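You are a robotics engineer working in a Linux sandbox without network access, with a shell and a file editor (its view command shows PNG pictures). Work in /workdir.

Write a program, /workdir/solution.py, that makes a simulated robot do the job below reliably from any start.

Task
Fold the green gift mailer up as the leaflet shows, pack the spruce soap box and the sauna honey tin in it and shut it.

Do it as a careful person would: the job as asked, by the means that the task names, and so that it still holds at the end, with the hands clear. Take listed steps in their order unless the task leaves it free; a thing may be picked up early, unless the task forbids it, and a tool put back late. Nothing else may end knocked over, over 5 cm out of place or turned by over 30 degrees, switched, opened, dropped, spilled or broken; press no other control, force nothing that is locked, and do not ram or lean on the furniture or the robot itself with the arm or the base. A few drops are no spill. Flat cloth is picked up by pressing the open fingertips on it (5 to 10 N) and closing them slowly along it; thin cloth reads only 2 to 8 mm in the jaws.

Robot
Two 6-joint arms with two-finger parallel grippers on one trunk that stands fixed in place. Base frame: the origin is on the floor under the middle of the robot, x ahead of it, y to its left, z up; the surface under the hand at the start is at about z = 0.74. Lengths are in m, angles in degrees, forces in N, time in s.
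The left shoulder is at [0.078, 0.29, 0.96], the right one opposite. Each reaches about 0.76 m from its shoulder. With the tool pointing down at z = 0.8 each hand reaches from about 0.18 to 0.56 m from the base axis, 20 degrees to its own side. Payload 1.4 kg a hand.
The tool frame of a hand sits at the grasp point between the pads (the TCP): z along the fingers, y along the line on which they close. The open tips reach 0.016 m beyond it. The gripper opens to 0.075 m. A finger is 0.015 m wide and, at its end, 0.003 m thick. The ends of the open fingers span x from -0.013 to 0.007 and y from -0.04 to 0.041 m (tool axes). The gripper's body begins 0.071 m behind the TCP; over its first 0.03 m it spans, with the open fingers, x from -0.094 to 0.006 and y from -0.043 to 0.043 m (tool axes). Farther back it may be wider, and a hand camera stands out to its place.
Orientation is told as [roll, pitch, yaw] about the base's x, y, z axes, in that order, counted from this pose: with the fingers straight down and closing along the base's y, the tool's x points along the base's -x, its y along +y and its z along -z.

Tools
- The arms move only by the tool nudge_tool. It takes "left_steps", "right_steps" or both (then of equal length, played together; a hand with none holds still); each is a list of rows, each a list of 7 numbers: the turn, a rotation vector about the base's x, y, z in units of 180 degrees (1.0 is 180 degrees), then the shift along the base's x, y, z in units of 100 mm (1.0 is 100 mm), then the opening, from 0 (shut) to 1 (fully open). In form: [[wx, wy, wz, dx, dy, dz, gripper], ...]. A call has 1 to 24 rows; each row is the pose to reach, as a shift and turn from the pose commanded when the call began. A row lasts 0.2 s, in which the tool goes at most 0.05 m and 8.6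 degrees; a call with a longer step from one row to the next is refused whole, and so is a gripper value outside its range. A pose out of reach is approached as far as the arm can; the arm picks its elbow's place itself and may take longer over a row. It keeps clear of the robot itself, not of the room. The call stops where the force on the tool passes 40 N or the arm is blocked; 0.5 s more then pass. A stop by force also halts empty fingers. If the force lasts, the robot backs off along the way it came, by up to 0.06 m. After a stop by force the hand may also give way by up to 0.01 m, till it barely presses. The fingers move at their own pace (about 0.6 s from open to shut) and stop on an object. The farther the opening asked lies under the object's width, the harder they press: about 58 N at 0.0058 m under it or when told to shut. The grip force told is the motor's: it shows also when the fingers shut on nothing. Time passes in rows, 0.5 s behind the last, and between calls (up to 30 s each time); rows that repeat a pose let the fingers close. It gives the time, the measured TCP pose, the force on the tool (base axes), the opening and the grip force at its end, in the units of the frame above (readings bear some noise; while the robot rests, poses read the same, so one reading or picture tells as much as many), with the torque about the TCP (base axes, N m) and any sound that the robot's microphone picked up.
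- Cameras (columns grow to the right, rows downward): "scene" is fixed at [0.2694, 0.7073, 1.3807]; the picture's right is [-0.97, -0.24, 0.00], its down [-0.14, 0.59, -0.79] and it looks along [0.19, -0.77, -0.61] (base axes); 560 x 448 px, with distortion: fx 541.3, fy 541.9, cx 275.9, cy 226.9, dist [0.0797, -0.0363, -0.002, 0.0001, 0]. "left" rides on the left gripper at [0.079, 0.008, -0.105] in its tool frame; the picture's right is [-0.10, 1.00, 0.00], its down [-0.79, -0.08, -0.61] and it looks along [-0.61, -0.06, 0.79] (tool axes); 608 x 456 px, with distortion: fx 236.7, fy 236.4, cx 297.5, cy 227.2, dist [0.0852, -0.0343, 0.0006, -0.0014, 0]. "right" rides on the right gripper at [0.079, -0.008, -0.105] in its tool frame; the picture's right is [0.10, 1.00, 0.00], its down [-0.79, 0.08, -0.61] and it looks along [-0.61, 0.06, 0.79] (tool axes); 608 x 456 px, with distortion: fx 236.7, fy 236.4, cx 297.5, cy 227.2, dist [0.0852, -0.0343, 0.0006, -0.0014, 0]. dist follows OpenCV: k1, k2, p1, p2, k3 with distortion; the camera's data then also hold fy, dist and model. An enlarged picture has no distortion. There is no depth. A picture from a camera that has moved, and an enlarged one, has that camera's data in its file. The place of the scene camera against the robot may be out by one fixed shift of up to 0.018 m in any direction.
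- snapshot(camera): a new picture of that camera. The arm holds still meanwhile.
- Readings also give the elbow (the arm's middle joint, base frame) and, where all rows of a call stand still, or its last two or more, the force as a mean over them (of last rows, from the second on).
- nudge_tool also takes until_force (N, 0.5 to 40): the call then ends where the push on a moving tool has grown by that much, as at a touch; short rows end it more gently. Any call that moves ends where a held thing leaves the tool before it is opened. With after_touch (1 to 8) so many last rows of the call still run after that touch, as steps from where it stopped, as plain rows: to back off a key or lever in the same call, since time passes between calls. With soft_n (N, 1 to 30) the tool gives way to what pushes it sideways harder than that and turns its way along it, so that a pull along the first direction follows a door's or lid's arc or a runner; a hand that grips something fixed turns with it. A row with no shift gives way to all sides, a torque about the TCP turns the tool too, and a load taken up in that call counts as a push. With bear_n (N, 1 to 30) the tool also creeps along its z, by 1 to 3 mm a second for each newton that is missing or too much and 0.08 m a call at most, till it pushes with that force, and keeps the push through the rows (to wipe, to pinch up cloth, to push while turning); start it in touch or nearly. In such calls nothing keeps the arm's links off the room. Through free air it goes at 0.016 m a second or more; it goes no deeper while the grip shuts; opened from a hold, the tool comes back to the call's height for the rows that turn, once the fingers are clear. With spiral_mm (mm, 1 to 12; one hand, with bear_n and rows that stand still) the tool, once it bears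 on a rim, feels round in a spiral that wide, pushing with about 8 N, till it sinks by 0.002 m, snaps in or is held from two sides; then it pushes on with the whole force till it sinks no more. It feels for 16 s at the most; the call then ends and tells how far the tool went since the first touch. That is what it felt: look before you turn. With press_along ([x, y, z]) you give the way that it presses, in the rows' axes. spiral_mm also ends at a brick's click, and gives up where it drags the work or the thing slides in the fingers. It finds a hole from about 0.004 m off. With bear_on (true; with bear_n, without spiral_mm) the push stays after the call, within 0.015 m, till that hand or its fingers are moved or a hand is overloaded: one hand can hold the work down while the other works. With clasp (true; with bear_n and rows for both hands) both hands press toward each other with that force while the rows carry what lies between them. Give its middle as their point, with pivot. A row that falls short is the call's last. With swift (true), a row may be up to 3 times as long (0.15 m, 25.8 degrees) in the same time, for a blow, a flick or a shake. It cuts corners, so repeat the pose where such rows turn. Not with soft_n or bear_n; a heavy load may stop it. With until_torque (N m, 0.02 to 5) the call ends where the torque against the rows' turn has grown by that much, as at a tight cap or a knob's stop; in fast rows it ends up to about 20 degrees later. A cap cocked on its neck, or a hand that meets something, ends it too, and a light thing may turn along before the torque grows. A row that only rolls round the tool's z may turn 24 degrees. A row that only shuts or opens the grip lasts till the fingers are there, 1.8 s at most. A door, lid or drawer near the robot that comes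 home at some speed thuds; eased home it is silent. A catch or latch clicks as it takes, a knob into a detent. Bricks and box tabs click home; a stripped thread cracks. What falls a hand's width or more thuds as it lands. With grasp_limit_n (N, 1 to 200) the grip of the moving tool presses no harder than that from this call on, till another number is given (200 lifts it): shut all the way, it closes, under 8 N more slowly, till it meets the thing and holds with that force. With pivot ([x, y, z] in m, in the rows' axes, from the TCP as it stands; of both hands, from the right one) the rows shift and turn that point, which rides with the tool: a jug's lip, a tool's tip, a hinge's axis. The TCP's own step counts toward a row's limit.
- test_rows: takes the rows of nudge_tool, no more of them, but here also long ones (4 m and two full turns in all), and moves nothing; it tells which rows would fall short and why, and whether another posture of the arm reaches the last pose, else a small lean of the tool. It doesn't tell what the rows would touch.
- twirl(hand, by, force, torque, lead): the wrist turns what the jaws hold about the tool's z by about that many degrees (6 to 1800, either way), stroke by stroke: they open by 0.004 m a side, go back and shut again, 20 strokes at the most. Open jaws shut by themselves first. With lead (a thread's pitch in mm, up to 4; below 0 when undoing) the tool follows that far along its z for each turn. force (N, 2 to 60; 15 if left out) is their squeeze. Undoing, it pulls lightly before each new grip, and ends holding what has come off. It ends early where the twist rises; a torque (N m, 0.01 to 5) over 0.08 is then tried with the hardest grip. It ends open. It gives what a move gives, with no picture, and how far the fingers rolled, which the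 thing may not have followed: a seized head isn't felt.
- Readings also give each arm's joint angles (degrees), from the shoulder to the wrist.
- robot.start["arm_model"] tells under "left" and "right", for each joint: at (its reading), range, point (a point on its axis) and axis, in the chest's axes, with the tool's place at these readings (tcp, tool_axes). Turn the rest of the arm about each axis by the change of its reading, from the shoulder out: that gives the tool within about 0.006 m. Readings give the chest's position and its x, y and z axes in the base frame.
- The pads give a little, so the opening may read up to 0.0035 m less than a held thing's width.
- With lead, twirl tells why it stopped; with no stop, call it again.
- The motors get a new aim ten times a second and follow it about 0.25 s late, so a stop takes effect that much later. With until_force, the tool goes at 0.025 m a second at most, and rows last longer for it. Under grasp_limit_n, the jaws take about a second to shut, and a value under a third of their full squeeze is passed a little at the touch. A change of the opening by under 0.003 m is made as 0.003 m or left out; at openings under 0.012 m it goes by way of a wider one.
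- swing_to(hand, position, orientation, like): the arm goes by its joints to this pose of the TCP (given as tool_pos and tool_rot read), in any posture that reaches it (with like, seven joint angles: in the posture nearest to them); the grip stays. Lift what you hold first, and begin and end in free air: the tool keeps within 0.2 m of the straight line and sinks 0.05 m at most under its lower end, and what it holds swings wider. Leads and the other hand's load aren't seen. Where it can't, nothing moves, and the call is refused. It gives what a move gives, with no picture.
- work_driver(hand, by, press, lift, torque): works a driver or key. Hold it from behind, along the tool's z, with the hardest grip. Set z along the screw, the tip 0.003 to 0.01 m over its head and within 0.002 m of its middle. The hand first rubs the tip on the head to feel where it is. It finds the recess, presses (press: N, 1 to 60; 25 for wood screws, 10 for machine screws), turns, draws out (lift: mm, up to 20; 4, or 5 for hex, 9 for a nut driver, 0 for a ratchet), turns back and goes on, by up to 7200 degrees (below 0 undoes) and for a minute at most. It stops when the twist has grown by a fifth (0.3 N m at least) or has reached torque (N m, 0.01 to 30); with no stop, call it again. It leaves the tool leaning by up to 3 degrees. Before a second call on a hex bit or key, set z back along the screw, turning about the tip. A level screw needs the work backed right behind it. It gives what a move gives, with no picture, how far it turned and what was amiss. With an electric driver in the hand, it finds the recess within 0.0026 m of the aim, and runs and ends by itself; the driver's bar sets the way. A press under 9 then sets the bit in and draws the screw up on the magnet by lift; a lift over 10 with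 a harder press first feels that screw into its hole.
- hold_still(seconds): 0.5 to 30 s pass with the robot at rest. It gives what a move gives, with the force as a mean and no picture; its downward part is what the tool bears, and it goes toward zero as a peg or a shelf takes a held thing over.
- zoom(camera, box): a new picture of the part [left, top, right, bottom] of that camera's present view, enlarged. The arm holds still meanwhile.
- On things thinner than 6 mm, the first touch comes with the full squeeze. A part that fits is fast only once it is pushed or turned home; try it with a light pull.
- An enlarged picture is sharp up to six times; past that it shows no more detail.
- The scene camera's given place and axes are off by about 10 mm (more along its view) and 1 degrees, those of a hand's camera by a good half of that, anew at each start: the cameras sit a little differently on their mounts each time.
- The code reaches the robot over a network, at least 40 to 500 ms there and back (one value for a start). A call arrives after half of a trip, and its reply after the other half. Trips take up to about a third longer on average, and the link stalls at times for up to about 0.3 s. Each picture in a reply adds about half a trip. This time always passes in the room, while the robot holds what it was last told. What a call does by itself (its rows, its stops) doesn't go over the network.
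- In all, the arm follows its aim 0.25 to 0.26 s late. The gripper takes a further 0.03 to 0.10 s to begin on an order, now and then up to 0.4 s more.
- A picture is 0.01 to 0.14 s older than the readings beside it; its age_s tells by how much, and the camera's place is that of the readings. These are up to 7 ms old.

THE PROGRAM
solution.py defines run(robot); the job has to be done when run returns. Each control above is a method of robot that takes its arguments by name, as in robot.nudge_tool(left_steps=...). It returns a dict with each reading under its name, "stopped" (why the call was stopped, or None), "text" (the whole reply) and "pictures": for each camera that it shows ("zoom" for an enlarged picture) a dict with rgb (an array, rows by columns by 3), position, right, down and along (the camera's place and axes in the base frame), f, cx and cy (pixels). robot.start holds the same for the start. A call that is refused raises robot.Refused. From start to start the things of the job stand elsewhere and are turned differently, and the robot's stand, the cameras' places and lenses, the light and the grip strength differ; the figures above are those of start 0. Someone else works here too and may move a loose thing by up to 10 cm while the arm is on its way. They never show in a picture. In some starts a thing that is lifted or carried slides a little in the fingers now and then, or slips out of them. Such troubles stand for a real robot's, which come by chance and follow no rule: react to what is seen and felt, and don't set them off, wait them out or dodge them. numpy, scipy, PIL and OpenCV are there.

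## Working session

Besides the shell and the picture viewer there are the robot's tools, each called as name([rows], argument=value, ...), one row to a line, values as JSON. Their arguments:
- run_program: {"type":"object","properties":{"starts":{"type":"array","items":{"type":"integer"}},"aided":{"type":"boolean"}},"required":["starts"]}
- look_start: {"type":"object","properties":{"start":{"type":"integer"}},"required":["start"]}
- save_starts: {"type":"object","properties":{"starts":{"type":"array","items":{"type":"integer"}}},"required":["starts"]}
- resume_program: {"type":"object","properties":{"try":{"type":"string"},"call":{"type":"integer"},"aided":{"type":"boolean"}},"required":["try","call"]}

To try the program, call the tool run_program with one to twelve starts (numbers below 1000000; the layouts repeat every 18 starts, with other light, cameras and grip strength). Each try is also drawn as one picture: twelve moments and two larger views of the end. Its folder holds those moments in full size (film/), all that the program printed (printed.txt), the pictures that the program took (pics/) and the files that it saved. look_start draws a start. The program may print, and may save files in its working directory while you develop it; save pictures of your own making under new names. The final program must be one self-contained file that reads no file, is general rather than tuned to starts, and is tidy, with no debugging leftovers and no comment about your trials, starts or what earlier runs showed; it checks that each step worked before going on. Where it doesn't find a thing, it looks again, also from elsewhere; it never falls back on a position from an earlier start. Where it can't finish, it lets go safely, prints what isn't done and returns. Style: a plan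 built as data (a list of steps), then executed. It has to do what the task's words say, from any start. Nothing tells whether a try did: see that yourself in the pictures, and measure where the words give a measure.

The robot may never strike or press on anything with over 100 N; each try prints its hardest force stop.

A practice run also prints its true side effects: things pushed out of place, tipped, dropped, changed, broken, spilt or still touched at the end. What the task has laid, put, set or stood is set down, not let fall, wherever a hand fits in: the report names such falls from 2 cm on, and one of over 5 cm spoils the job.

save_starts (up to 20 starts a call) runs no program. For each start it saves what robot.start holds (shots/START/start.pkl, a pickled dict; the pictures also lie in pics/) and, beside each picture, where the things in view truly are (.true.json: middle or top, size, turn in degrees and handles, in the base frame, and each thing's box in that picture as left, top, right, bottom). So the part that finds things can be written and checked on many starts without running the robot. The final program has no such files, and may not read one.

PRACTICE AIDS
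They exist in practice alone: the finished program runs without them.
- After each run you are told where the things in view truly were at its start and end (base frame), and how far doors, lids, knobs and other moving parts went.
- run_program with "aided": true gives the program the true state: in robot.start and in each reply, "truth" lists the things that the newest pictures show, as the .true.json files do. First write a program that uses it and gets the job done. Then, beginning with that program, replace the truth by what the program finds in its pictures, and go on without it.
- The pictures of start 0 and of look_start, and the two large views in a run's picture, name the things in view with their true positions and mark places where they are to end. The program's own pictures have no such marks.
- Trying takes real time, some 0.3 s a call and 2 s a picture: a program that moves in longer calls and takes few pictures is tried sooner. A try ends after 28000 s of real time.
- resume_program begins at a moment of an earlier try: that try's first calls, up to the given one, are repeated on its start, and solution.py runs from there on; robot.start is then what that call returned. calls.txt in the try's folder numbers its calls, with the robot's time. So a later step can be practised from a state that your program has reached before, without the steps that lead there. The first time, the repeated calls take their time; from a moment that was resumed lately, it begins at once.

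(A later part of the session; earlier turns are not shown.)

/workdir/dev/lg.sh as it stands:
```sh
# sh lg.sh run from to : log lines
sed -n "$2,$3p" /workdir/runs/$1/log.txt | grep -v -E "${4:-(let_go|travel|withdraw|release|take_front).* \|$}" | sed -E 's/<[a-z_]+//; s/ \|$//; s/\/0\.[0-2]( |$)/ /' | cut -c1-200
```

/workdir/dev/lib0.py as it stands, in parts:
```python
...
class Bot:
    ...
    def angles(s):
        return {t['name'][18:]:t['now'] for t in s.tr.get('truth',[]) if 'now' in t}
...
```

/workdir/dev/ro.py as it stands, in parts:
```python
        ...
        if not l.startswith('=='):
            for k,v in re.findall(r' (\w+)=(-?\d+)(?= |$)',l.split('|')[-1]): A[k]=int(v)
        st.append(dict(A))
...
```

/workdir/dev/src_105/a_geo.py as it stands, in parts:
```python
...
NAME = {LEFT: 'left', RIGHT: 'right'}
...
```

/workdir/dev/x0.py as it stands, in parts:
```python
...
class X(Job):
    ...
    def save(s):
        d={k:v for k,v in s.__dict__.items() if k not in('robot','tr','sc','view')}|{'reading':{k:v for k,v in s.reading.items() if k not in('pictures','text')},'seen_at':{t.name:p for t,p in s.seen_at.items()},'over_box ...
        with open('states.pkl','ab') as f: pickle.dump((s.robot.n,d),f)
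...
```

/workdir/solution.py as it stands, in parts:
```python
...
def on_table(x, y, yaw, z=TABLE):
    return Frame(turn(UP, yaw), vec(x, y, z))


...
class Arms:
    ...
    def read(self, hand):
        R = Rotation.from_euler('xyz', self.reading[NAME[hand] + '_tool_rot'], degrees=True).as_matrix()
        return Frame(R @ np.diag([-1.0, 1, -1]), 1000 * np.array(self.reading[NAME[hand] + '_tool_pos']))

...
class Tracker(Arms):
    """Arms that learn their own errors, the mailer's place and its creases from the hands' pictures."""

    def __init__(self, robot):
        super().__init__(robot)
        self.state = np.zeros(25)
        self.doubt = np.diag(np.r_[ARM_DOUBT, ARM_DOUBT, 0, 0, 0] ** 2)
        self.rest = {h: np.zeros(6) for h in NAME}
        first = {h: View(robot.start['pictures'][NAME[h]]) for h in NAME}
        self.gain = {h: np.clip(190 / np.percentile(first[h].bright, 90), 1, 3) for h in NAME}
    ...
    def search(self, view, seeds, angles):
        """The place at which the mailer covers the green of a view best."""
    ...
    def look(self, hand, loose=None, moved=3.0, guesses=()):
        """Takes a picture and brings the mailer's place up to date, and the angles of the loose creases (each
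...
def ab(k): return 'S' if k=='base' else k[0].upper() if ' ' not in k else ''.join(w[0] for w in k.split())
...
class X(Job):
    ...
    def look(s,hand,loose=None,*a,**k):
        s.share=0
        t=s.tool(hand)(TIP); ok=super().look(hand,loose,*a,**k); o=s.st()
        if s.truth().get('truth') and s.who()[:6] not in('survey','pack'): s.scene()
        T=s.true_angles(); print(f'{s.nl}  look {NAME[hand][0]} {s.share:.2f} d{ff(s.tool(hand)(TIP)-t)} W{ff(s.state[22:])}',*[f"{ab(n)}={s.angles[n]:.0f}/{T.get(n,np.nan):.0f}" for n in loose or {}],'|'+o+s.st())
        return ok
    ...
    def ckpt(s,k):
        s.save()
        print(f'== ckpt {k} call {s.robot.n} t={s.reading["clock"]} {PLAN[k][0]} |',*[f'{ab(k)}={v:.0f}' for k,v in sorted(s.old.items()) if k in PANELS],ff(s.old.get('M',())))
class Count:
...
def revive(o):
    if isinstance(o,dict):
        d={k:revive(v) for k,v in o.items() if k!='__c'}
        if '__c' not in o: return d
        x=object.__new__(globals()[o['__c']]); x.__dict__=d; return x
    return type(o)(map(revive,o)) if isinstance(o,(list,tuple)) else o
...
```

run_program(starts=[100,103,104,107], aided=true)

```text
start 100: the program ran to its end; ended at 341 s after 254 calls; force stops 0; side effects: gift box front is still touched; picture: runs/114_start100/film.png
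truly, at the start (base frame, m): green gift mailer middle [0.305, -0.172, 0.741], turned -117.0 degrees; spruce soap box middle [0.327, 0.246, 0.753], turned -125.0 degrees; green gift mailer inside top [0.308, -0.174, 0.743], turned -117.0 degrees; sauna honey tin middle [0.4, 0.188, 0.753], turned -135.0 degrees; green gift mailer back wall middle [0.38, -0.21, 0.741], turned to -0.0 degrees (shut 90.0, open 0.0); green gift mailer left back ear middle [0.427, -0.112, 0.741], turned to 0.0 degrees (shut 90.0, open 0.0); water jug middle [0.385, 0.72, 0.912], turned -70.0 degrees; green gift mailer left outer wall middle [0.358, -0.065, 0.741], turned to -0.0 degrees (shut 90.0, open 0.0); green gift mailer lid middle [0.454, -0.247, 0.741], turned to -0.0 degrees (shut 90.0, open 0.0); green gift mailer front wall middle [0.229, -0.134, 0.741], turned to 0.0 degrees (shut 90.0, open 0.0); green gift mailer right back ear middle [0.33, -0.306, 0.741], turned to 0.0 degrees (shut 90.0, open 0.0); green gift mailer left wall top middle [0.373, -0.035, 0.741], turned to 0.0 degrees (shut 90.0, open 0.0); green gift mailer left lid wing middle [0.499, -0.158, 0.741], turned to 0.0 degrees (shut 90.0, open 0.0); green gift mailer right outer wall middle [0.251, -0.278, 0.741], turned to -0.0 degrees (shut 90.0, open 0.0); green gift mailer left front ear middle [0.279, -0.037, 0.741], turned to -0.0 degrees (shut 90.0, open 0.0); green gift mailer right lid wing middle [0.41, -0.336, 0.741], turned to 0.0 degrees (shut 90.0, open 0.0)
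truly, at the end (base frame, m): green gift mailer middle [0.408, -0.104, 0.742], turned -101.0 degrees; spruce soap box middle [0.327, 0.246, 0.753], turned -125.0 degrees; green gift mailer inside top [0.412, -0.105, 0.743], turned -101.0 degrees; sauna honey tin middle [0.4, 0.188, 0.753], turned -135.0 degrees; green gift mailer front wall middle [0.354, -0.094, 0.772], turned to 89.5 degrees (shut 90.0, open 0.0); green gift mailer right wall top middle [0.392, -0.187, 0.803], turned to 87.7 degrees (shut 90.0, open 0.0); green gift mailer left inner wall middle [0.423, -0.024, 0.773], turned to 90.8 degrees (shut 90.0, open 0.0); green gift mailer left wall top middle [0.424, -0.02, 0.803], turned to 88.5 degrees (shut 90.0, open 0.0); green gift mailer left outer wall middle [0.424, -0.017, 0.772], turned to 89.5 degrees (shut 90.0, open 0.0); green gift mailer right front ear middle [0.362, -0.182, 0.771], turned to 89.5 degrees (shut 90.0, open 0.0); green gift mailer right inner wall middle [0.392, -0.184, 0.773], turned to 92.3 degrees (shut 90.0, open 0.0); green gift mailer right outer wall middle [0.391, -0.191, 0.772], turned to 89.6 degrees (shut 90.0, open 0.0); green gift mailer right lid wing middle [0.443, -0.212, 0.855], turned to 0.1 degrees (shut 90.0, open 0.0); green gift mailer right back ear middle [0.422, -0.193, 0.771], turned to 89.5 degrees (shut 90.0, open 0.0); green gift mailer back wall middle [0.461, -0.114, 0.772], turned to 89.4 degrees (shut 90.0, open 0.0); green gift mailer lid middle [0.462, -0.114, 0.855], turned to 0.1 degrees (shut 90.0, open 0.0)
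truly, parts that move: green gift mailer back wall turns from 90 (shut) to 0 (open) degrees: -0 at the start, -0 to 161.8 on the way, 89.4 at the end; green gift mailer left back ear turns from 90 (shut) to 0 (open) degrees: 0 at the start, -69 to 166.7 on the way, 89.5 at the end; green gift mailer left outer wall turns from 90 (shut) to 0 (open) degrees: -0 at the start, -0.1 to 90.4 on the way, 89.5 at the end; green gift mailer lid turns from 90 (shut) to 0 (open) degrees: -0 at the start, -0 to 3.2 on the way, 0.1 at the end; green gift mailer front wall turns from 90 (shut) to 0 (open) degrees: 0 at the start, 0 to 153.5 on the way, 89.5 at the end; green gift mailer right back ear turns from 90 (shut) to 0 (open) degrees: 0 at the start, -69 to 168.8 on the way, 89.5 at the end; green gift mailer left wall top turns from 90 (shut) to 0 (open) degrees: 0 at the start, -0.2 to 99.1 on the way, 88.5 at the end; green gift mailer left lid wing turns from 90 (shut) to 0 (open) degrees: 0 at the start, 0 to 1.3 on the way, 1.2 at the end

start 103: the program ran to its end; ended at 316 s after 246 calls; force stops 0; side effects: none; picture: runs/114_start103/film.png
truly, at the start (base frame, m): green gift mailer middle [0.351, -0.133, 0.741], turned -106.0 degrees; spruce soap box middle [0.27, 0.183, 0.753], turned -91.0 degrees; green gift mailer inside top [0.355, -0.134, 0.743], turned -106.0 degrees; sauna honey tin middle [0.363, 0.175, 0.753], turned -101.0 degrees; green gift mailer front wall middle [0.27, -0.11, 0.741], turned to 0.0 degrees (shut 90.0, open 0.0); small order tray middle [0.315, 0.179, 0.745], turned -95.0 degrees; green gift mailer right front ear middle [0.241, -0.215, 0.741], turned to -0.0 degrees (shut 90.0, open 0.0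); green gift mailer right outer wall middle [0.318, -0.247, 0.741], turned to -0.0 degrees (shut 90.0, open 0.0); green gift mailer right wall top middle [0.309, -0.28, 0.741], turned to 0.0 degrees (shut 90.0, open 0.0); green gift mailer back wall middle [0.432, -0.156, 0.741], turned to -0.0 degrees (shut 90.0, open 0.0); green gift mailer left inner wall middle [0.401, 0.046, 0.741], turned to 0.0 degrees (shut 90.0, open 0.0); green gift mailer left front ear middle [0.3, -0.006, 0.741], turned to -0.0 degrees (shut 90.0, open 0.0); green gift mailer right back ear middle [0.401, -0.26, 0.741], turned to 0.0 degrees (shut 90.0, open 0.0); green gift mailer left outer wall middle [0.383, -0.018, 0.741], turned to -0.0 degrees (shut 90.0, open 0.0); green gift mailer left wall top middle [0.392, 0.014, 0.741], turned to 0.0 degrees (shut 90.0, open 0.0); green gift mailer right inner wall middle [0.3, -0.312, 0.741], turned to 0.0 degrees (shut 90.0, open 0.0)
truly, at the end (base frame, m): green gift mailer middle [0.402, -0.015, 0.741], turned -95.0 degrees; spruce soap box middle [0.27, 0.183, 0.753], turned -91.0 degrees; green gift mailer inside top [0.406, -0.015, 0.743], turned -95.0 degrees; sauna honey tin middle [0.363, 0.175, 0.753], turned -101.0 degrees; green gift mailer left wall top middle [0.41, 0.07, 0.803], turned to 89.8 degrees (shut 90.0, open 0.0); green gift mailer right inner wall middle [0.389, -0.163, 0.816], turned to 17.5 degrees (shut 90.0, open 0.0); green gift mailer left inner wall middle [0.41, 0.066, 0.773], turned to 89.5 degrees (shut 90.0, open 0.0); green gift mailer front wall middle [0.349, -0.01, 0.772], turned to 90.8 degrees (shut 90.0, open 0.0); green gift mailer left outer wall middle [0.41, 0.073, 0.772], turned to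 89.5 degrees (shut 90.0, open 0.0); green gift mailer right wall top middle [0.39, -0.149, 0.786], turned to 5.8 degrees (shut 90.0, open 0.0); green gift mailer left lid wing middle [0.466, 0.079, 0.855], turned to -1.1 degrees (shut 90.0, open 0.0); green gift mailer left back ear middle [0.441, 0.067, 0.771], turned to 89.5 degrees (shut 90.0, open 0.0); green gift mailer right lid wing middle [0.446, -0.119, 0.855], turned to 4.4 degrees (shut 90.0, open 0.0); green gift mailer lid middle [0.457, -0.02, 0.855], turned to 3.6 degrees (shut 90.0, open 0.0); green gift mailer right front ear middle [0.365, -0.098, 0.77], turned to 86.6 degrees (shut 90.0, open 0.0); green gift mailer right outer wall middle [0.392, -0.125, 0.763], turned to 43.7 degrees (shut 90.0, open 0.0)
truly, parts that move: green gift mailer front wall turns from 90 (shut) to 0 (open) degrees: 0 at the start, 0 to 156.7 on the way, 90.8 at the end; green gift mailer right front ear turns from 90 (shut) to 0 (open) degrees: -0 at the start, -48 to 168.8 on the way, 86.6 at the end; green gift mailer right outer wall turns from 90 (shut) to 0 (open) degrees: -0 at the start, -0 to 90.4 on the way, 43.7 at the end; green gift mailer right wall top turns from 90 (shut) to 0 (open) degrees: 0 at the start, -0.3 to 14.9 on the way, 5.8 at the end; green gift mailer back wall turns from 90 (shut) to 0 (open) degrees: -0 at the start, -0 to 162.7 on the way, 88 at the end; green gift mailer left inner wall turns from 90 (shut) to 0 (open) degrees: 0 at the start, 0 to 111.6 on the way, 89.5 at the end; green gift mailer left front ear turns from 90 (shut) to 0 (open) degrees: -0 at the start, -48 to 169 on the way, 89.5 at the end; green gift mailer right back ear turns from 90 (shut) to 0 (open) degrees: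 0 at the start, -74.3 to 161.3 on the way, 83.7 at the end

start 104: the program ran to its end; ended at 346 s after 273 calls; force stops 0; side effects: none; picture: runs/114_start104/film.png
truly, at the start (base frame, m): green gift mailer middle [0.301, -0.071, 0.741], turned -77.0 degrees; spruce soap box middle [0.384, 0.279, 0.753], turned -129.0 degrees; green gift mailer inside top [0.305, -0.07, 0.743], turned -77.0 degrees; sauna honey tin middle [0.452, 0.215, 0.753], turned -139.0 degrees; small order tray middle [0.417, 0.248, 0.745], turned -133.0 degrees; green gift mailer front wall middle [0.219, -0.09, 0.741], turned to -0.0 degrees (shut 90.0, open 0.0); green gift mailer left inner wall middle [0.26, 0.11, 0.741], turned to 0.0 degrees (shut 90.0, open 0.0); green gift mailer left front ear middle [0.196, 0.016, 0.741], turned to -0.0 degrees (shut 90.0, open 0.0); green gift mailer left wall top middle [0.267, 0.078, 0.741], turned to 0.0 degrees (shut 90.0, open 0.0); green gift mailer left outer wall middle [0.275, 0.045, 0.741], turned to -0.0 degrees (shut 90.0, open 0.0); green gift mailer back wall middle [0.383, -0.053, 0.741], turned to -0.0 degrees (shut 90.0, open 0.0); green gift mailer left back ear middle [0.358, 0.053, 0.741], turned to 0.0 degrees (shut 90.0, open 0.0); green gift mailer right front ear middle [0.244, -0.196, 0.741], turned to -0.0 degrees (shut 90.0, open 0.0); green gift mailer right outer wall middle [0.327, -0.187, 0.741], turned to -0.0 degrees (shut 90.0, open 0.0); green gift mailer left lid wing middle [0.442, 0.063, 0.741], turned to 0.0 degrees (shut 90.0, open 0.0); green gift mailer right back ear middle [0.406, -0.159, 0.741], turned to 0.0 degrees (shut 90.0, open 0.0)
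truly, at the end (base frame, m): green gift mailer middle [0.41, -0.09, 0.741], turned -95.0 degrees; spruce soap box middle [0.384, 0.279, 0.753], turned -129.0 degrees; green gift mailer inside top [0.414, -0.09, 0.743], turned -95.0 degrees; sauna honey tin middle [0.452, 0.215, 0.753], turned -139.0 degrees; green gift mailer left wall top middle [0.417, -0.005, 0.803], turned to 89.3 degrees (shut 90.0, open 0.0); green gift mailer right inner wall middle [0.396, -0.241, 0.813], turned to 18.1 degrees (shut 90.0, open 0.0); green gift mailer left outer wall middle [0.417, -0.001, 0.772], turned to 89.5 degrees (shut 90.0, open 0.0); green gift mailer left inner wall middle [0.417, -0.009, 0.773], turned to 90.0 degrees (shut 90.0, open 0.0); green gift mailer right wall top middle [0.398, -0.227, 0.783], turned to 7.1 degrees (shut 90.0, open 0.0); green gift mailer right lid wing middle [0.453, -0.193, 0.855], turned to 4.4 degrees (shut 90.0, open 0.0); green gift mailer left lid wing middle [0.473, 0.004, 0.855], turned to -0.9 degrees (shut 90.0, open 0.0); green gift mailer front wall middle [0.356, -0.085, 0.772], turned to 90.6 degrees (shut 90.0, open 0.0); green gift mailer right front ear middle [0.372, -0.173, 0.77], turned to 86.0 degrees (shut 90.0, open 0.0); green gift mailer right outer wall middle [0.4, -0.201, 0.761], turned to 40.1 degrees (shut 90.0, open 0.0); green gift mailer right back ear middle [0.433, -0.179, 0.771], turned to 84.7 degrees (shut 90.0, open 0.0); green gift mailer lid middle [0.464, -0.094, 0.855], turned to 3.5 degrees (shut 90.0, open 0.0)
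truly, parts that move: green gift mailer front wall turns from 90 (shut) to 0 (open) degrees: -0 at the start, -0 to 156.1 on the way, 90.6 at the end; green gift mailer left inner wall turns from 90 (shut) to 0 (open) degrees: 0 at the start, 0 to 111.7 on the way, 90 at the end; green gift mailer left front ear turns from 90 (shut) to 0 (open) degrees: -0 at the start, -47.4 to 167.3 on the way, 89.5 at the end; green gift mailer left wall top turns from 90 (shut) to 0 (open) degrees: 0 at the start, -0.3 to 99 on the way, 89.3 at the end; green gift mailer left outer wall turns from 90 (shut) to 0 (open) degrees: -0 at the start, -0.1 to 90.5 on the way, 89.5 at the end; green gift mailer back wall turns from 90 (shut) to 0 (open) degrees: -0 at the start, -0 to 162.7 on the way, 88.3 at the end; green gift mailer left back ear turns from 90 (shut) to 0 (open) degrees: 0 at the start, -74.5 to 167.6 on the way, 89.5 at the end; green gift mailer right front ear turns from 90 (shut) to 0 (open) degrees: -0 at the start, -47.4 to 166.8 on the way, 86 at the end

start 107: the program ran to its end; ended at 390 s after 267 calls; force stops 0; side effects: gift box front is still touched; picture: runs/114_start107/film.png
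truly, at the start (base frame, m): green gift mailer middle [0.384, -0.171, 0.741], turned -88.0 degrees; spruce soap box middle [0.391, 0.143, 0.753], turned -112.0 degrees; green gift mailer inside top [0.388, -0.171, 0.743], turned -88.0 degrees; sauna honey tin middle [0.474, 0.103, 0.753], turned -122.0 degrees; green gift mailer front wall middle [0.3, -0.174, 0.741], turned to 0.0 degrees (shut 90.0, open 0.0); green gift mailer right front ear middle [0.304, -0.283, 0.741], turned to -0.0 degrees (shut 90.0, open 0.0); small order tray middle [0.431, 0.124, 0.745], turned -116.0 degrees; green gift mailer left inner wall middle [0.377, 0.015, 0.741], turned to 0.0 degrees (shut 90.0, open 0.0); green gift mailer right outer wall middle [0.388, -0.29, 0.741], turned to -0.0 degrees (shut 90.0, open 0.0); green gift mailer back wall middle [0.468, -0.168, 0.741], turned to -0.0 degrees (shut 90.0, open 0.0); green gift mailer left front ear middle [0.297, -0.065, 0.741], turned to -0.0 degrees (shut 90.0, open 0.0); green gift mailer left outer wall middle [0.379, -0.052, 0.741], turned to -0.0 degrees (shut 90.0, open 0.0); green gift mailer left wall top middle [0.378, -0.018, 0.741], turned to 0.0 degrees (shut 90.0, open 0.0); green gift mailer right wall top middle [0.389, -0.324, 0.741], turned to 0.0 degrees (shut 90.0, open 0.0); green gift mailer right back ear middle [0.471, -0.277, 0.741], turned to 0.0 degrees (shut 90.0, open 0.0); green gift mailer left back ear middle [0.463, -0.06, 0.741], turned to 0.0 degrees (shut 90.0, open 0.0)
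truly, at the end (base frame, m): green gift mailer middle [0.397, -0.11, 0.742], turned -102.0 degrees; green gift mailer inside top [0.401, -0.11, 0.743], turned -102.0 degrees; sauna honey tin middle [0.474, 0.103, 0.753], turned -122.0 degrees; green gift mailer front wall middle [0.345, -0.099, 0.772], turned to 90.7 degrees (shut 90.0, open 0.0); green gift mailer right wall top middle [0.38, -0.193, 0.803], turned to 88.3 degrees (shut 90.0, open 0.0); green gift mailer left inner wall middle [0.414, -0.03, 0.773], turned to 90.9 degrees (shut 90.0, open 0.0); green gift mailer left outer wall middle [0.416, -0.023, 0.772], turned to 89.5 degrees (shut 90.0, open 0.0); green gift mailer left wall top middle [0.415, -0.026, 0.803], turned to 88.4 degrees (shut 90.0, open 0.0); green gift mailer right front ear middle [0.351, -0.187, 0.77], turned to 89.5 degrees (shut 90.0, open 0.0); green gift mailer right inner wall middle [0.381, -0.19, 0.773], turned to 91.9 degrees (shut 90.0, open 0.0); green gift mailer right outer wall middle [0.379, -0.196, 0.772], turned to 89.6 degrees (shut 90.0, open 0.0); green gift mailer right lid wing middle [0.425, -0.217, 0.855], turned to -1.4 degrees (shut 90.0, open 0.0); green gift mailer left back ear middle [0.445, -0.033, 0.771], turned to 89.5 degrees (shut 90.0, open 0.0); green gift mailer right back ear middle [0.41, -0.199, 0.771], turned to 89.5 degrees (shut 90.0, open 0.0); green gift mailer back wall middle [0.451, -0.121, 0.772], turned to 89.4 degrees (shut 90.0, open 0.0); green gift mailer lid middle [0.445, -0.12, 0.855], turned to 7.0 degrees (shut 90.0, open 0.0)
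truly, parts that move: green gift mailer front wall turns from 90 (shut) to 0 (open) degrees: 0 at the start, 0 to 152.8 on the way, 90.7 at the end; green gift mailer right front ear turns from 90 (shut) to 0 (open) degrees: -0 at the start, -37.2 to 166 on the way, 89.5 at the end; green gift mailer left inner wall turns from 90 (shut) to 0 (open) degrees: 0 at the start, 0 to 111.5 on the way, 90.9 at the end; green gift mailer right outer wall turns from 90 (shut) to 0 (open) degrees: -0 at the start, -0 to 90.5 on the way, 89.6 at the end; green gift mailer back wall turns from 90 (shut) to 0 (open) degrees: -0 at the start, -0 to 163.6 on the way, 89.4 at the end; green gift mailer left front ear turns from 90 (shut) to 0 (open) degrees: -0 at the start, -37.2 to 167.9 on the way, 89.5 at the end; green gift mailer left outer wall turns from 90 (shut) to 0 (open) degrees: -0 at the start, -0.1 to 90.5 on the way, 89.5 at the end; green gift mailer left wall top turns from 90 (shut) to 0 (open) degrees: 0 at the start, -0.2 to 98.9 on the way, 88.4 at the end
```

```bash
cd /workdir/dev; for s in 103 104 107; do r=114_start$s; echo $r; a=$(grep -n "ckpt 13" ../runs/$r/log.txt | cut -d: -f1); sh lg.sh $r $a 999 "touch_down|lift_edge|lift_inner|seat_tabs|flatten|roll_over|(let_go|travel|withdraw|release|take_front).* \|$"; done
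```

```text
114_start103
== ckpt 13 call 191 t=244.0 roll the left side over its ears | B=86 F=90 lbe=89 lfe=88 li=90 lo=90 lt=91 L=11 rbe=82 rfe=88 ro=0 403,-130,1,-14,0
bench 396,-95,-9 tray 312,179,174
196  look l 0.82 d-5,-3,-1 W407,-126,-13 B=92/88
199 hold_front l -53,28,36 e2,-4,1 F3,-2,-1 g2/60.1 | M(393,-104,2,-11,1)
200 hold_front l -55,31,31 e0,-1,-4 F-2,-1,19 g2/60.0
202  look r 0.93 d1,6,0 W397,-101,-10
210  look r 0.86 d0,0,0 W395,-101,-9 rt=22/4 ro=-2/0
211 stand_outer r -15,-237,15 e0,-4,-2 F-2,2,0 g0/44.7
212 settle r -17,-228,10 e-2,0,0 F-1,0,2 g0/44.2
213 settle r -12,-230,9 e2,-1,-1 F-3,1,2 g0/44.8
214 settle r -17,-227,10 e-1,0,-1 F1,-2,-2 g0/44.6
215 settle r -13,-229,11 e2,-1,-1 F0,-1,-1 g0/44.4
216 stand_outer r -18,-152,10 e-3,1,1 F0,-3,1 g0/44.1 | ri=33 ro=13 rt=15
217 stand_outer r -17,-139,26 e-2,3,2 F1,-4,-3 g0/43.6 | ri=20 ro=33 rt=9
218 stand_outer r -12,-116,45 e3,-25,-9 F0,-23,6 g0/44.3 | rbe=86 ro=58 rt=7 M(400,-93,1,-8,0)
Trouble in the step "roll the right side over its ears": the right outer wall does not come up.
219 let_go r -10,-127,41 e5,-34,-14 F-1,-22,-1 g28 | M(402,-85,2,-8,1)
220 withdraw r -45,-134,127 e1,0,-2 F-1,0,-2 g30 | rbe=81 ri=17 ro=28 M(393,-38,2,-7,1)
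221 release l -67,34,33 e-7,2,-2 F2,-2,-2 g40 | M(395,-51,0,-8,0)
222 withdraw l -68,90,102 e4,-2,1 F3,-2,0 g40 | L=7
224  look l 0.71 d3,0,0 W396,-98,-6 B=84/88
226 take_front l -55,32,34 e0,0,-1 F0,1,1 g2/59.5 | B=88 M(398,-50,1,-7,1)
227 hold_front l -57,34,30 e-2,2,-4 F-1,4,24 g2/60.0
229  look r 0.60 d0,0,0 W396,-98,-6
231  look r 0.59 d2,-62,-1 W397,-37,-5
233  look r 0.59 d-1,4,0 W398,-40,-5
234 travel r -31,-237,30 e-4,-1,0 F0,1,2 g46 | ri=14 ro=12 rt=4
235  look r 0.62 d-1,5,1 W400,-45,-6
236 stand_outer r -17,-236,14 e-2,-3,-3 F-2,2,2 g0/43.8 | ro=20
237 settle r -18,-229,9 e-3,-1,-1 F-1,0,2 g0/42.8
238 settle r -12,-229,9 e2,-1,-2 F-1,0,1 g0/42.7
239 settle r -15,-228,10 e0,-1,-2 F2,-1,-3 g0/43.5
240 stand_outer r -19,-149,12 e-4,4,3 F-1,-3,2 g0/43.7 | ri=18 ro=28 rt=6
241 stand_outer r -18,-137,28 e-3,5,4 F1,0,-3 g0/43.6 | ro=37
242 stand_outer r -13,-116,45 e2,-25,-9 F2,-8,-2 g0/43.4 | B=84 rbe=84 ro=60 rw=21 M(401,-42,1,-5,0)
Trouble in the step "roll the right side over its ears": the right outer wall does not come up.
243 let_go r -15,-100,51 e0,-8,-4 F-1,-4,-2 g30 | B=88 rbe=90 rfe=90 ro=90 rw=4
244 withdraw r -42,-134,128 e3,-1,-1 F-2,1,-1 g30 | rbe=84 rfe=87 ro=44
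245 release l -61,32,33 e-1,0,-1 F4,-2,-3 g40 | M(402,-15,0,-5,0)
246 withdraw l -67,91,100 e4,-1,0 F2,-1,-1 g40 | L=4
FAILED 15 roll the right side over its ears
114_start104
== ckpt 13 call 226 t=282.9 roll the left side over its ears | B=87 F=90 lbe=90 lfe=90 li=90 lo=90 lt=90 L=11 rbe=85 rfe=86 ro=0 406,-138,1,-13,0
bench 396,-95,-9 tray 411,245,138
231  look l 1.18 d0,-1,1 W399,-131,-11 B=91/88
234 hold_front l -51,32,37 e4,0,0 F2,-3,1 g3/56.6 | M(405,-105,1,-10,0)
235 hold_front l -54,34,32 e1,2,-5 F-1,3,23 g3/55.9
237  look r 0.92 d-5,3,0 W401,-99,-9
246  look r 0.84 d1,0,0 W400,-98,-9 rt=24/5 ro=-2/0
247 stand_outer r -15,-236,15 e0,-3,-2 F-1,1,1 g0/42.7
248 settle r -17,-227,11 e-2,1,0 F1,-1,0 g0/42.2
249 settle r -11,-229,11 e2,0,0 F-2,1,0 g0/42.3
250 settle r -16,-227,11 e0,1,0 F2,-2,-2 g0/42.4
251 stand_outer r -18,-151,8 e-3,2,1 F1,-4,-3 g0/42.3 | ri=34 ro=10 rt=16
252 stand_outer r -16,-140,27 e-1,2,3 F1,-3,-3 g0/42.1 | ri=20 ro=32 rt=10
253 stand_outer r -10,-119,44 e5,-28,-10 F0,-24,5 g0/42.2 | ri=16 ro=59 rt=6 M(410,-97,1,-8,0)
Trouble in the step "roll the right side over its ears": the right outer wall does not come up.
254 let_go r -9,-129,41 e6,-37,-14 F0,-21,-3 g28 | rw=3 M(412,-88,1,-8,1)
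255 withdraw r -40,-133,130 e6,0,1 F-1,0,-3 g30 | L=7
256 release l -65,34,33 e-5,2,-3 F2,-2,-2 g40 | M(410,-94,0,-8,0)
257 withdraw l -66,91,104 e6,-2,1 F3,-2,-1 g40 | ro=28
259  look l 0.91 d2,-10,0 W403,-86,-5 B=90/nan
262 hold_front l -57,35,30 e-2,3,-4 F0,0,22 g2/55.5
263 travel r -37,-238,30 e-10,-2,0 F1,1,0 g46/0.3 | ri=14 ro=10 rt=4
264  look r 0.61 d-1,3,-1 W404,-89,-5
265 stand_outer r -15,-235,16 e0,-2,-2 F-2,2,2 g0/41.6 | ro=20
266 settle r -16,-229,11 e-1,0,1 F0,-1,0 g0/42.5
267 stand_outer r -17,-150,12 e-2,3,5 F0,0,1 g0/42.8 | ro=27
268 stand_outer r -15,-137,30 e0,5,5 F1,-2,-2 g0/42.7 | ri=17 ro=36 rt=6
269 stand_outer r -9,-116,46 e6,-24,-9 F1,-22,5 g0/42.4 | ri=20 ro=57 rt=8 rw=14 M(414,-87,1,-5,1)
Trouble in the step "roll the right side over its ears": the right outer wall does not come up.
270 let_go r -12,-100,51 e3,-8,-4 F0,-3,-3 g30 | rbe=89 rfe=89 ri=18 ro=87 rw=4
271 withdraw r -38,-134,129 e8,-1,0 F-1,0,-2 g30 | L=4 rfe=86
272 release l -68,35,30 e-8,3,-3 F3,-1,-2 g40 | ro=40 M(410,-90,0,-5,0)
FAILED 15 roll the right side over its ears
114_start107
== ckpt 13 call 207 t=308.5 roll the left side over its ears | B=88 F=90 lbe=90 lfe=90 li=91 lo=90 lt=89 L=8 rbe=86 rfe=87 ro=0 407,-216,1,-14,0
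bench 396,-95,-9 tray 423,125,156
208 release r -64,-39,28 e-4,-1,-2 F2,0,-1 g40 | M(403,-217,0,-15,0)
214  look l 0.98 d0,-4,0 W398,-210,-13 B=90/88
216 take_front l -60,33,29 e-5,1,-6 F0,2,2 g2/55.2 | M(400,-216,1,-14,0)
217 hold_front l -58,28,29 e-3,-4,1 F2,-2,3 g2/54.8 | M(397,-110,3,-12,1)
218 hold_front l -61,31,23 e-6,-1,-6 F-3,-2,23 g2/55.0
220  look r 0.93 d13,12,-1 W389,-107,-11
222  look r 0.98 d0,-1,0 W388,-106,-11
232  look r 1.02 d-1,-1,0 W388,-105,-11 rt=24/11 ro=-2/0
233 stand_outer r -15,-237,16 e0,-3,-2 F-2,1,1 g0/37.5
234 settle r -17,-230,11 e-2,-2,1 F0,0,1 g0/37.7
235 settle r -13,-229,10 e1,-2,-1 F-2,0,3 g0/37.8
236 settle r -14,-229,10 e1,-3,-1 F2,0,-1 g0/37.6
237 settle r -16,-228,11 e0,-2,-1 F2,-2,-2 g0/37.4
238 stand_outer r -19,-153,10 e-4,0,2 F0,-6,0 g0/38.0 | ri=22 ro=10 rt=28
239 stand_outer r -17,-141,27 e-2,0,3 F0,-2,-4 g0/37.4 | ri=12 ro=31 rt=17
240 stand_outer r -13,-96,54 e2,-5,-1 F-1,-4,0 g0/37.9 | rbe=89 rfe=89 ri=6 ro=86 rt=8 rw=-3 M(398,-109,0,-11,0)
   SOUND click, click
== ckpt 15 call 267 t=390.1 roll the right side over its ears | B=88 F=90 lbe=90 lfe=90 li=91 lo=90 lt=89 L=8 rbe=89 rfe=89 ri=92 ro=89 rt=88 rw=-3 398,-109,0,-11,0
DONE
```

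```bash
cd /workdir/dev; for s in 103 100; do r=114_start$s; echo $r; a=$(grep -n "ckpt 3" ../runs/$r/log.txt | cut -d: -f1);  b=$(grep -n "ckpt 4" ../runs/$r/log.txt | cut -d: -f1); sh lg.sh $r $((a+1)) $b "pin|(let_go|travel|withdraw|release|take_front).* \|$"; done; for r in ../runs/10[24]_* ../runs/11[04]_*; do echo $(basename $r) $(for k in 4 10 11 13; do grep "ckpt $k " $r/log.txt | grep -o -E ' (L|B)=[-0-9]*' | tr -d '\n'; echo ' |'; done) $(grep "ckpt 11" $r/log.txt | grep -o -E ' [lr]be=[-0-9]*')  then $(sed -n '/ckpt 11/,/ckpt 13/p' $r/log.txt | grep -v ckpt | grep -E 'stand_outer|roll_over' | grep -o -E ' (B|lw)=[-0-9]*' | tr '\n' ' '); done; python3 - <<'E'
from PIL import Image
d='/workdir/runs/113_start100/pics/'
n=['149_left','154_left','162_left','165_left','171_left','188_left']
im=Image.new('RGB',(608*3,456*2))
for i,k in enumerate(n): im.paste(Image.open(d+k+'.png'),(608*(i%3),456*(i//3)))
im.resize((1500,750)).save('/workdir/v/m.png')
E
```

```text
114_start103
57  look l 0.98 d0,3,-1 W379,-116,-22 F=46/nan B=26/nan S=-1/nan
62 fold_back r 2,-29,46 e-15,1,11 F-2,0,18 g0/46.0 | B=141 lbe=-6 L=12 rbe=-5
63 crease r -2,-29,35 e-12,1,6 F6,-2,27 g0/45.4 | B=147 F=40 lbe=-21 L=28 rbe=-21
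64 crease r -5,-30,29 e-12,0,4 F7,-2,29 g0/45.8 | B=151 F=34 lbe=-30 L=25 rbe=-30
65 crease r -7,-31,25 e-12,-1,4 F7,-1,33 g0/46.3 | B=154 F=30 lbe=-40 L=22 rbe=-40
66 crease r -8,-31,21 e-12,-1,5 F5,0,31 g0/46.5 | B=158 F=26 lbe=-56 L=18 rbe=-56
67 crease r -9,-31,17 e-12,-1,6 F5,0,29 g0/46.3 | B=163 F=22 lbe=-74 L=13 rbe=-74
68 fold_back r 37,-220,169 e-3,0,-1 F2,0,0 g0/46.1 | B=91 F=36 lbe=-36 rbe=-36
70  look r 0.82 d-2,-3,0 W383,-115,-22 B=96/nan L=6/nan F=37/nan
== ckpt 4 call 70 t=89.8 fold the back wall up | B=91 F=36 lbe=-36 lo=0 L=13 rbe=-36 ro=0 378,-118,0,-23,0
114_start100
58  look l 0.97 d1,4,-1 W378,-107,-23 F=50/nan B=24/nan S=-2/nan
63 fold_back r 9,-29,43 e-8,1,8 F-2,0,10 g0/46.3 | B=139 lbe=-4 rbe=-4
64 crease r 7,-30,33 e-3,0,4 F6,-4,25 g0/46.2 | B=146 lbe=-17 rbe=-17
65 crease r 4,-31,27 e-4,-1,2 F7,-4,28 g0/45.6 | B=149 lbe=-27 rbe=-27
66 crease r 2,-32,23 e-3,-2,3 F7,-2,33 g0/45.5 | B=152 lbe=-35 rbe=-35
67 crease r 1,-32,20 e-3,-2,4 F6,-2,31 g0/46.1 | B=156 lbe=-48 rbe=-48
68 crease r -1,-32,15 e-4,-2,3 F7,-2,30 g0/46.1 | B=162 lbe=-69 rbe=-69
69 fold_back r 36,-221,170 e-4,-1,0 F4,1,1 g0/46.3 | B=89 lbe=-35 rbe=-35
71  look r 0.91 d-4,-3,0 W383,-107,-23 B=89/nan L=4/nan F=46/nan
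== ckpt 4 call 71 t=96.5 fold the back wall up | B=89 F=46 lbe=-35 lo=0 L=2 rbe=-35 ro=0 391,-111,0,-24,0
102_start62 B=90 L=0 | B=76 L=0 | B=90 L=0 | B=88 L=0 | lbe=84 rbe=86 then B=88
102_start63 B=90 L=5 | B=73 L=2 | B=90 L=2 | B=88 L=2 | lbe=84 rbe=88 then B=88
102_start64 B=87 L=2 | B=72 L=2 | B=87 L=-0 | B=86 L=-0 | lbe=78 rbe=85 then B=80 B=82
102_start65 B=89 L=2 | B=73 L=2 | B=89 L=0 | B=88 L=0 | lbe=81 rbe=86 then B=85
102_start66 B=88 L=0 | B=74 L=0 | B=89 L=0 | B=88 L=0 | lbe=83 rbe=86 then B=86
102_start67 B=88 L=0 | B=73 L=0 | B=88 L=0 | B=88 L=0 | lbe=83 rbe=82 then B=86
102_start68 B=88 L=0 | B=73 L=0 | B=89 L=0 | B=87 L=0 | lbe=84 rbe=87 then B=87
102_start69 B=85 L=0 | B=66 L=0 | B=85 L=0 | B=88 L=0 | lbe=80 rbe=84 then B=82 B=84
102_start70 B=88 L=2 | B=75 L=2 | B=88 L=0 | B=88 L=0 | lbe=85 rbe=90 then
104_start71 B=158 L=2 | B=71 L=2 | B=88 L=-0 | B=87 L=-0 | lbe=82 rbe=84 then B=85
104_start72 B=91 L=1 | B=75 L=1 | B=93 L=1 | B=88 L=1 | lbe=85 rbe=86 then B=90 B=88
104_start73 B=88 L=0 | B=71 L=0 | B=84 L=0 | B=87 L=0 | lbe=82 rbe=87 then B=81
104_start74 B=92 L=16 | B=75 L=12 | B=85 L=9 | B=88 L=9 | lbe=86 rbe=85 then
104_start75 B=88 L=2 | B=72 L=2 | B=88 L=-0 | B=88 L=-0 | lbe=80 rbe=86 then B=83 B=85
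104_start76 B=86 L=0 | B=72 L=0 | B=87 L=0 | B=87 L=0 | lbe=84 rbe=85 then
104_start77 B=88 L=0 | B=72 L=0 | B=89 L=0 | B=88 L=0 | lbe=80 rbe=86 then B=87 B=83 B=85
104_start78 B=88 L=0 | B=74 L=0 | B=89 L=0 | B=88 L=0 | lbe=83 rbe=86 then B=86
104_start79 B=86 L=0 | B=72 L=0 | B=86 L=0 | B=88 L=0 | lbe=82 rbe=81 then B=84
104_start80 B=89 | B=74 | B=90 | B=87 | lbe=84 rbe=86 then B=87
104_start81 B=87 L=2 | B=71 L=2 | B=86 L=-0 | B=87 L=-0 | lbe=84 rbe=86 then
104_start82 B=85 L=0 | B=69 L=0 | B=86 L=0 | B=88 L=0 | lbe=78 rbe=84 then B=81 B=83
110_start71 B=162 L=6 | B=73 L=2 | B=89 L=-1 | B=88 L=-1 | lbe=83 rbe=88 then B=86
110_start73 B=89 L=0 | B=73 L=0 | B=90 L=0 | B=87 L=0 | lbe=83 rbe=85 then B=84
110_start81 B=88 L=0 | B=72 L=0 | B=86 L=0 | B=87 L=0 | lbe=84 rbe=84 then B=84
110_start89 B=88 L=0 | B=73 L=0 | B=89 L=0 | B=88 L=0 | lbe=84 rbe=82 then B=86
114_start100 B=89 L=2 | B=74 L=2 | B=89 L=0 | B=87 L=0 | lbe=85 rbe=86 then B=87
114_start103 B=91 L=13 | B=74 L=11 | B=87 L=11 | B=86 L=11 | lbe=80 rbe=82 then B=83
114_start104 B=92 L=13 | B=76 L=11 | B=87 L=11 | B=87 L=11 | lbe=85 rbe=85 then
114_start107 B=94 L=14 | B=80 L=11 | B=86 L=8 | B=88 L=8 | lbe=88 rbe=86 then
```

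View /workdir/v/m.png

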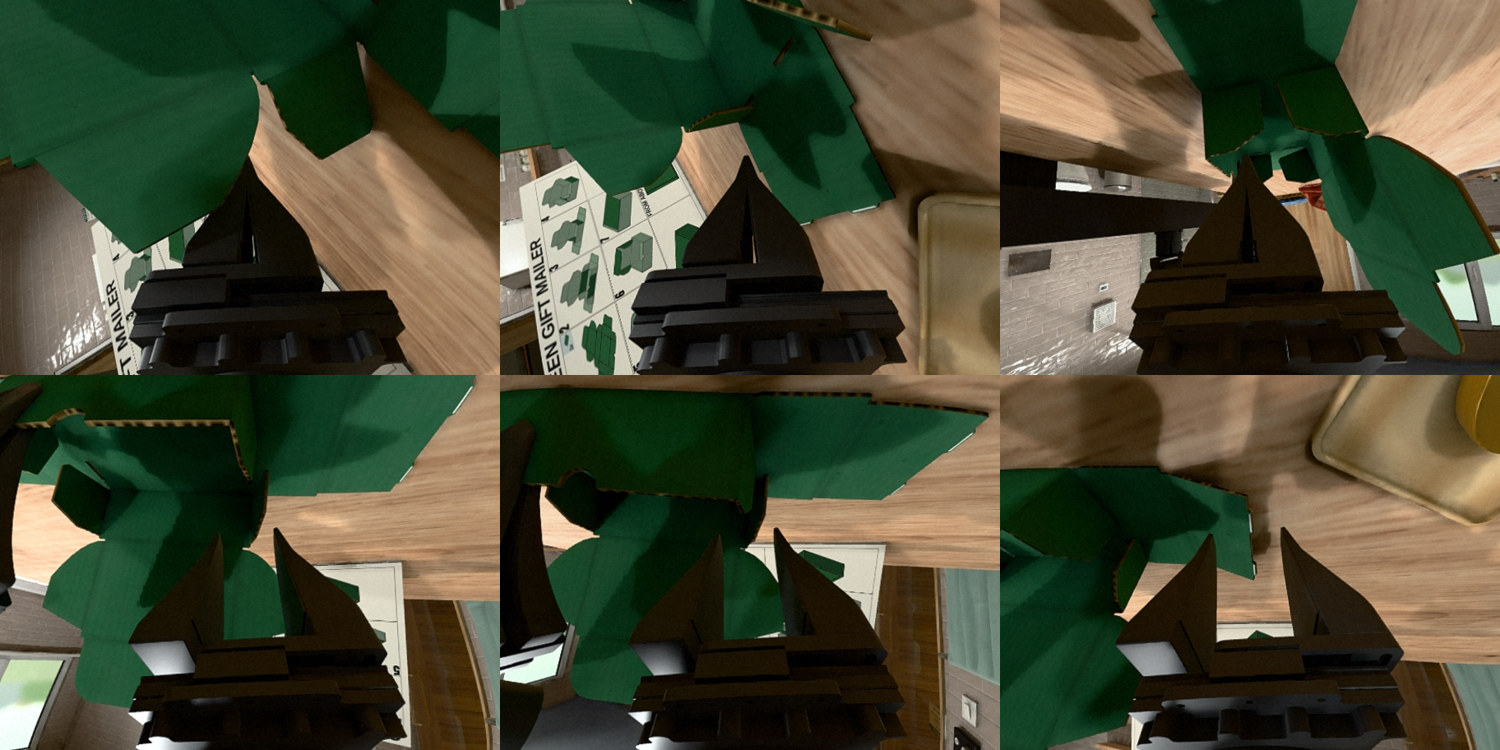

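```bash
cd /workdir/dev; cat > t_ear.py <<'E'
import sys,glob,re,pickle,os,builtins
sys.path.insert(0,'/workdir'); os.chdir('/tmp')
from solution import *
P=builtins.print
def load(r,n):
    hand,p,reading,truth,st=revive(pickle.load(open(f'{r}/look{n:03d}.pkl','rb')))
    b=object.__new__(Job); b.__dict__.update(st); b.reading=reading; b.work=on_table(*b.state[22:])
    class R: snapshot=staticmethod(lambda camera:{'pictures':{camera:p}})
    b.robot=R; return b,hand
for r in sorted(glob.glob('/workdir/runs/10[24]_*')+glob.glob('/workdir/runs/114_*')):
    L=open(r+'/log.txt').read(); o=[]
    for k,name,which in ((7,'right back ear',-1),(9,'left back ear',-1),(10,'left back ear',-1),(11,'left back ear',0)):
        end=L.index(f'== ckpt {k} '); seg=L[L.rindex('== ckpt',0,end):end]
        n=int(re.findall(r'(\d+)  look',seg)[which]); t=re.search(ab(name)+r'=(-?\d+)',L[end:])[1]
        b,hand=load(r,n); b.angles[name]=float(sys.argv[1]); ok=b.look(hand,{'back':6,name:10}); o.append(f"{b.angles[name]:.0f}/{t}")
    P(os.path.basename(r),*o)
E
python3 t_ear.py 72 > /tmp/a.txt & python3 t_ear.py 92 > /tmp/b.txt; wait; paste /tmp/a.txt <(cut -d' ' -f2- /tmp/b.txt); for r in 102_start64 104_start82 114_start103 102_start70 114_start107; do sed -n '/ckpt 8/,/ckpt 9/p' ../runs/$r/log.txt | tail -9 | grep -v -E "ckpt|withdraw|travel" | cut -c1-150; echo; done
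```

```text
102_start62 69/86 72/85 69/85 74/84	94/86 94/85 86/85 92/84
102_start63 71/88 72/84 70/84 75/84	92/88 94/84 87/84 92/84
102_start64 68/85 72/78 72/78 80/78	93/85 93/78 90/78 92/78
102_start65 67/86 72/82 67/82 80/81	93/86 93/82 84/82 92/81
102_start66 71/86 72/83 68/83 79/83	93/86 92/83 85/83 91/83
102_start67 69/82 72/83 68/83 75/83	90/82 94/83 85/83 92/83
102_start68 66/87 72/84 70/84 87/84	93/87 93/84 87/84 91/84
102_start69 68/84 72/81 68/81 81/80	93/84 93/81 85/81 93/80
102_start70 65/90 68/86 70/86 75/85	93/90 93/86 86/86 92/85
104_start71 72/84 73/82 69/82 74/82	94/84 93/82 86/82 93/82
104_start72 68/86 72/85 69/85 83/85	93/86 93/85 87/85 92/85
104_start73 68/87 72/82 71/82 83/82	94/87 93/82 87/82 92/82
104_start74 66/85 72/86 69/86 81/86	92/85 91/86 87/86 93/86
104_start75 68/86 73/81 69/81 83/80	92/86 94/81 86/81 93/80
104_start76 68/85 72/85 67/85 80/84	94/85 94/85 85/85 92/84
104_start77 68/86 72/80 68/80 82/80	93/86 92/80 86/80 92/80
104_start78 68/86 71/83 72/83 83/83	93/86 93/83 91/83 90/83
104_start79 68/81 69/82 70/82 86/82	93/81 93/82 87/82 92/82
104_start80 67/86 75/84 68/84 83/84	93/86 94/84 85/84 92/84
104_start81 73/86 75/84 68/84 78/84	93/86 93/84 85/84 92/84
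104_start82 70/84 72/79 70/79 81/78	94/84 93/79 87/79 92/78
114_start100 67/86 72/85 71/85 80/85	94/86 94/85 88/85 90/85
114_start103 69/82 73/80 72/80 82/80	90/82 92/80 91/80 93/80
114_start104 66/85 68/85 71/85 77/85	91/85 92/85 90/85 92/85
114_start107 64/86 73/88 69/88 71/88	92/86 92/88 89/88 90/88
178  look l 0.85 d2,-1,2 W403,-128,-12 B=73/77 lbe=-23/-26 |
180 fold_ear l 116,103,19 e-2,-1,-1 F-4,1,2 g0/43.5 | lbe=-26
181 fold_ear l 42,51,22 e1,1,2 F-4,2,1 g0/43.5 | B=72 lbe=153
182 fold_ear l 31,107,23 e2,1,3 F-3,1,2 g0/43.3 | lbe=78
184  look l 0.72 d-1,3,-3 W405,-130,-12 B=69/72 |

161  look l 0.85 d1,1,3 W402,-124,-14 B=72/76 lbe=-20/-24 |
163 fold_ear l 117,104,17 e-1,0,-3 F-5,1,1 g0/44.4 |
164 fold_ear l 43,50,21 e2,0,1 F-4,2,2 g0/44.5 | B=72 lbe=156
165 fold_ear l 31,106,21 e2,0,1 F-3,1,3 g0/43.7 | B=69 lbe=79
167  look l 0.76 d-2,3,-3 W403,-127,-13 B=66/69 |

123  look l 0.60 d2,-4,2 W405,-123,-14 B=84/80 lbe=-28/-34 |
124 fold_ear l 116,106,19 e-2,2,-1 F-4,0,2 g0/43.6 |
125 fold_ear l 43,50,21 e1,0,1 F-4,2,1 g0/43.4 | B=74 lbe=159
126 fold_ear l 32,107,21 e2,1,1 F-3,0,2 g0/43.2 | lbe=80
128  look l 0.70 d1,2,1 W404,-125,-13 B=78/74 |

235  look l 0.84 d-3,-1,1 W398,-102,-13 B=76/78 lbe=-20/-28 |
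237 fold_ear l 119,103,17 e1,-1,-3 F-4,1,2 g0/39.2 |
238 fold_ear l 43,50,20 e1,1,0 F-4,1,2 g0/38.9 | B=75 lbe=166
239 fold_ear l 31,109,20 e1,3,0 F-4,1,1 g0/39.6 | lbe=86
241  look l 0.79 d2,0,-2 W397,-102,-13 B=75/75 |

123  look l 0.82 d0,-2,4 W409,-191,-13 B=83/80 lbe=-33/-37 |
124 fold_ear l 116,105,17 e-2,1,-3 F-4,2,1 g0/41.6 |
125 fold_ear l 44,49,19 e2,0,-1 F-4,2,2 g0/41.4 | lbe=172
126 fold_ear l 30,107,20 e1,1,0 F-3,0,3 g0/41.3 | lbe=88
128  look l 0.67 d4,1,-4 W407,-192,-13 B=81/78 |
```

```bash
cd /workdir/dev; cat > t_lid.py <<'E'
exec(open('/workdir/dev/t_ear.py').read().split('for r in sorted')[0])
for r in sorted(glob.glob('/workdir/runs/104_*')+glob.glob('/workdir/runs/114_*')):
    L=open(r+'/log.txt').read(); o=[]
    i=L.index('== ckpt 13 '); t=re.search(r' L=(-?\d+)',L[i:])[1]
    for n in re.findall(r'(\d+)  look',L[i:])[:2]:
      for g in (0,12):
        b,hand=load(r,int(n)); b.angles['lid']=g; b.angles['back']=89; ok=b.look(hand,{'back':1,'lid':8}); o.append(f"{NAME[hand][0]}{b.angles['lid']:.0f}")
    P(os.path.basename(r),t,*o)
E
python3 t_lid.py;  for r in ../runs/10[24]_*; do grep -m1 "fold_back r" $r/log.txt | awk '{printf "%s %s %s %s; ", $4,$5,$6,$9}'; done
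```

```text
104_start71 -0 l-2 l-2 r-3 r12
104_start72 1 l-1 l4 r4 r4
104_start73 0 l-2 l2 r-4 r0
104_start74 9 l8 l8 r9 r9
104_start75 -0 l-1 l0 r4 r5
104_start76 0 l-1 l-1 r-0 r1
104_start77 0 l-1 l-1 r-1 r4
104_start78 0 l-0 l1 r3 r4
104_start79 0 l-2 l-2 r4 r5
104_start80 -2 l-1 l-1 r0 r5
104_start81 -0 l-3 l-2 r-2 r-0
104_start82 0 l-2 l7 r-1 r-0
114_start100 0 l-1 l5 r-1 r1
114_start103 11 l-0 l9 r9 r10
114_start104 11 l7 l7 r7 r9
114_start107 8 l2 l8 r8 r8
243,-181,86 e0,-1,-1 F-4,1,1 ; 244,-182,84 e0,-2,0 F-5,0,1 ; 244,-182,80 e0,-2,-1 F-5,1,1 ; 242,-180,91 e0,0,1 F-5,0,0 ; 241,-179,84 e-2,1,0 F-5,0,1 ; 245,-181,83 e1,-1,0 F-3,0,2 ; 243,-180,86 e0,0,2 F1,-1,0 ; 241,-180,86 e-1,0,-1 F-4,1,1 ; 239,-179,80 e-4,1,-2 F-5,-1,1 ; 246,-180,81 e1,0,1 F-6,1,0 ; 242,-181,86 e-1,-1,0 F-4,1,2 ; 242,-180,89 e0,0,1 F-5,1,1 ; 244,-180,83 e1,0,0 F-5,1,1 ; 243,-183,87 e1,-3,2 F-5,1,1 ; 242,-182,83 e-1,-2,-1 F-4,1,1 ; 243,-181,86 e0,-1,0 F-4,1,0 ; 243,-181,86 e0,-1,0 F-5,1,0 ; 247,-183,80 e2,-3,2 F-5,0,2 ; 242,-178,81 e-1,2,-2 F-5,0,2 ; 243,-180,88 e1,0,0 F-5,2,1 ; 246,-180,78 e1,0,0 F-3,0,1 ; 
```

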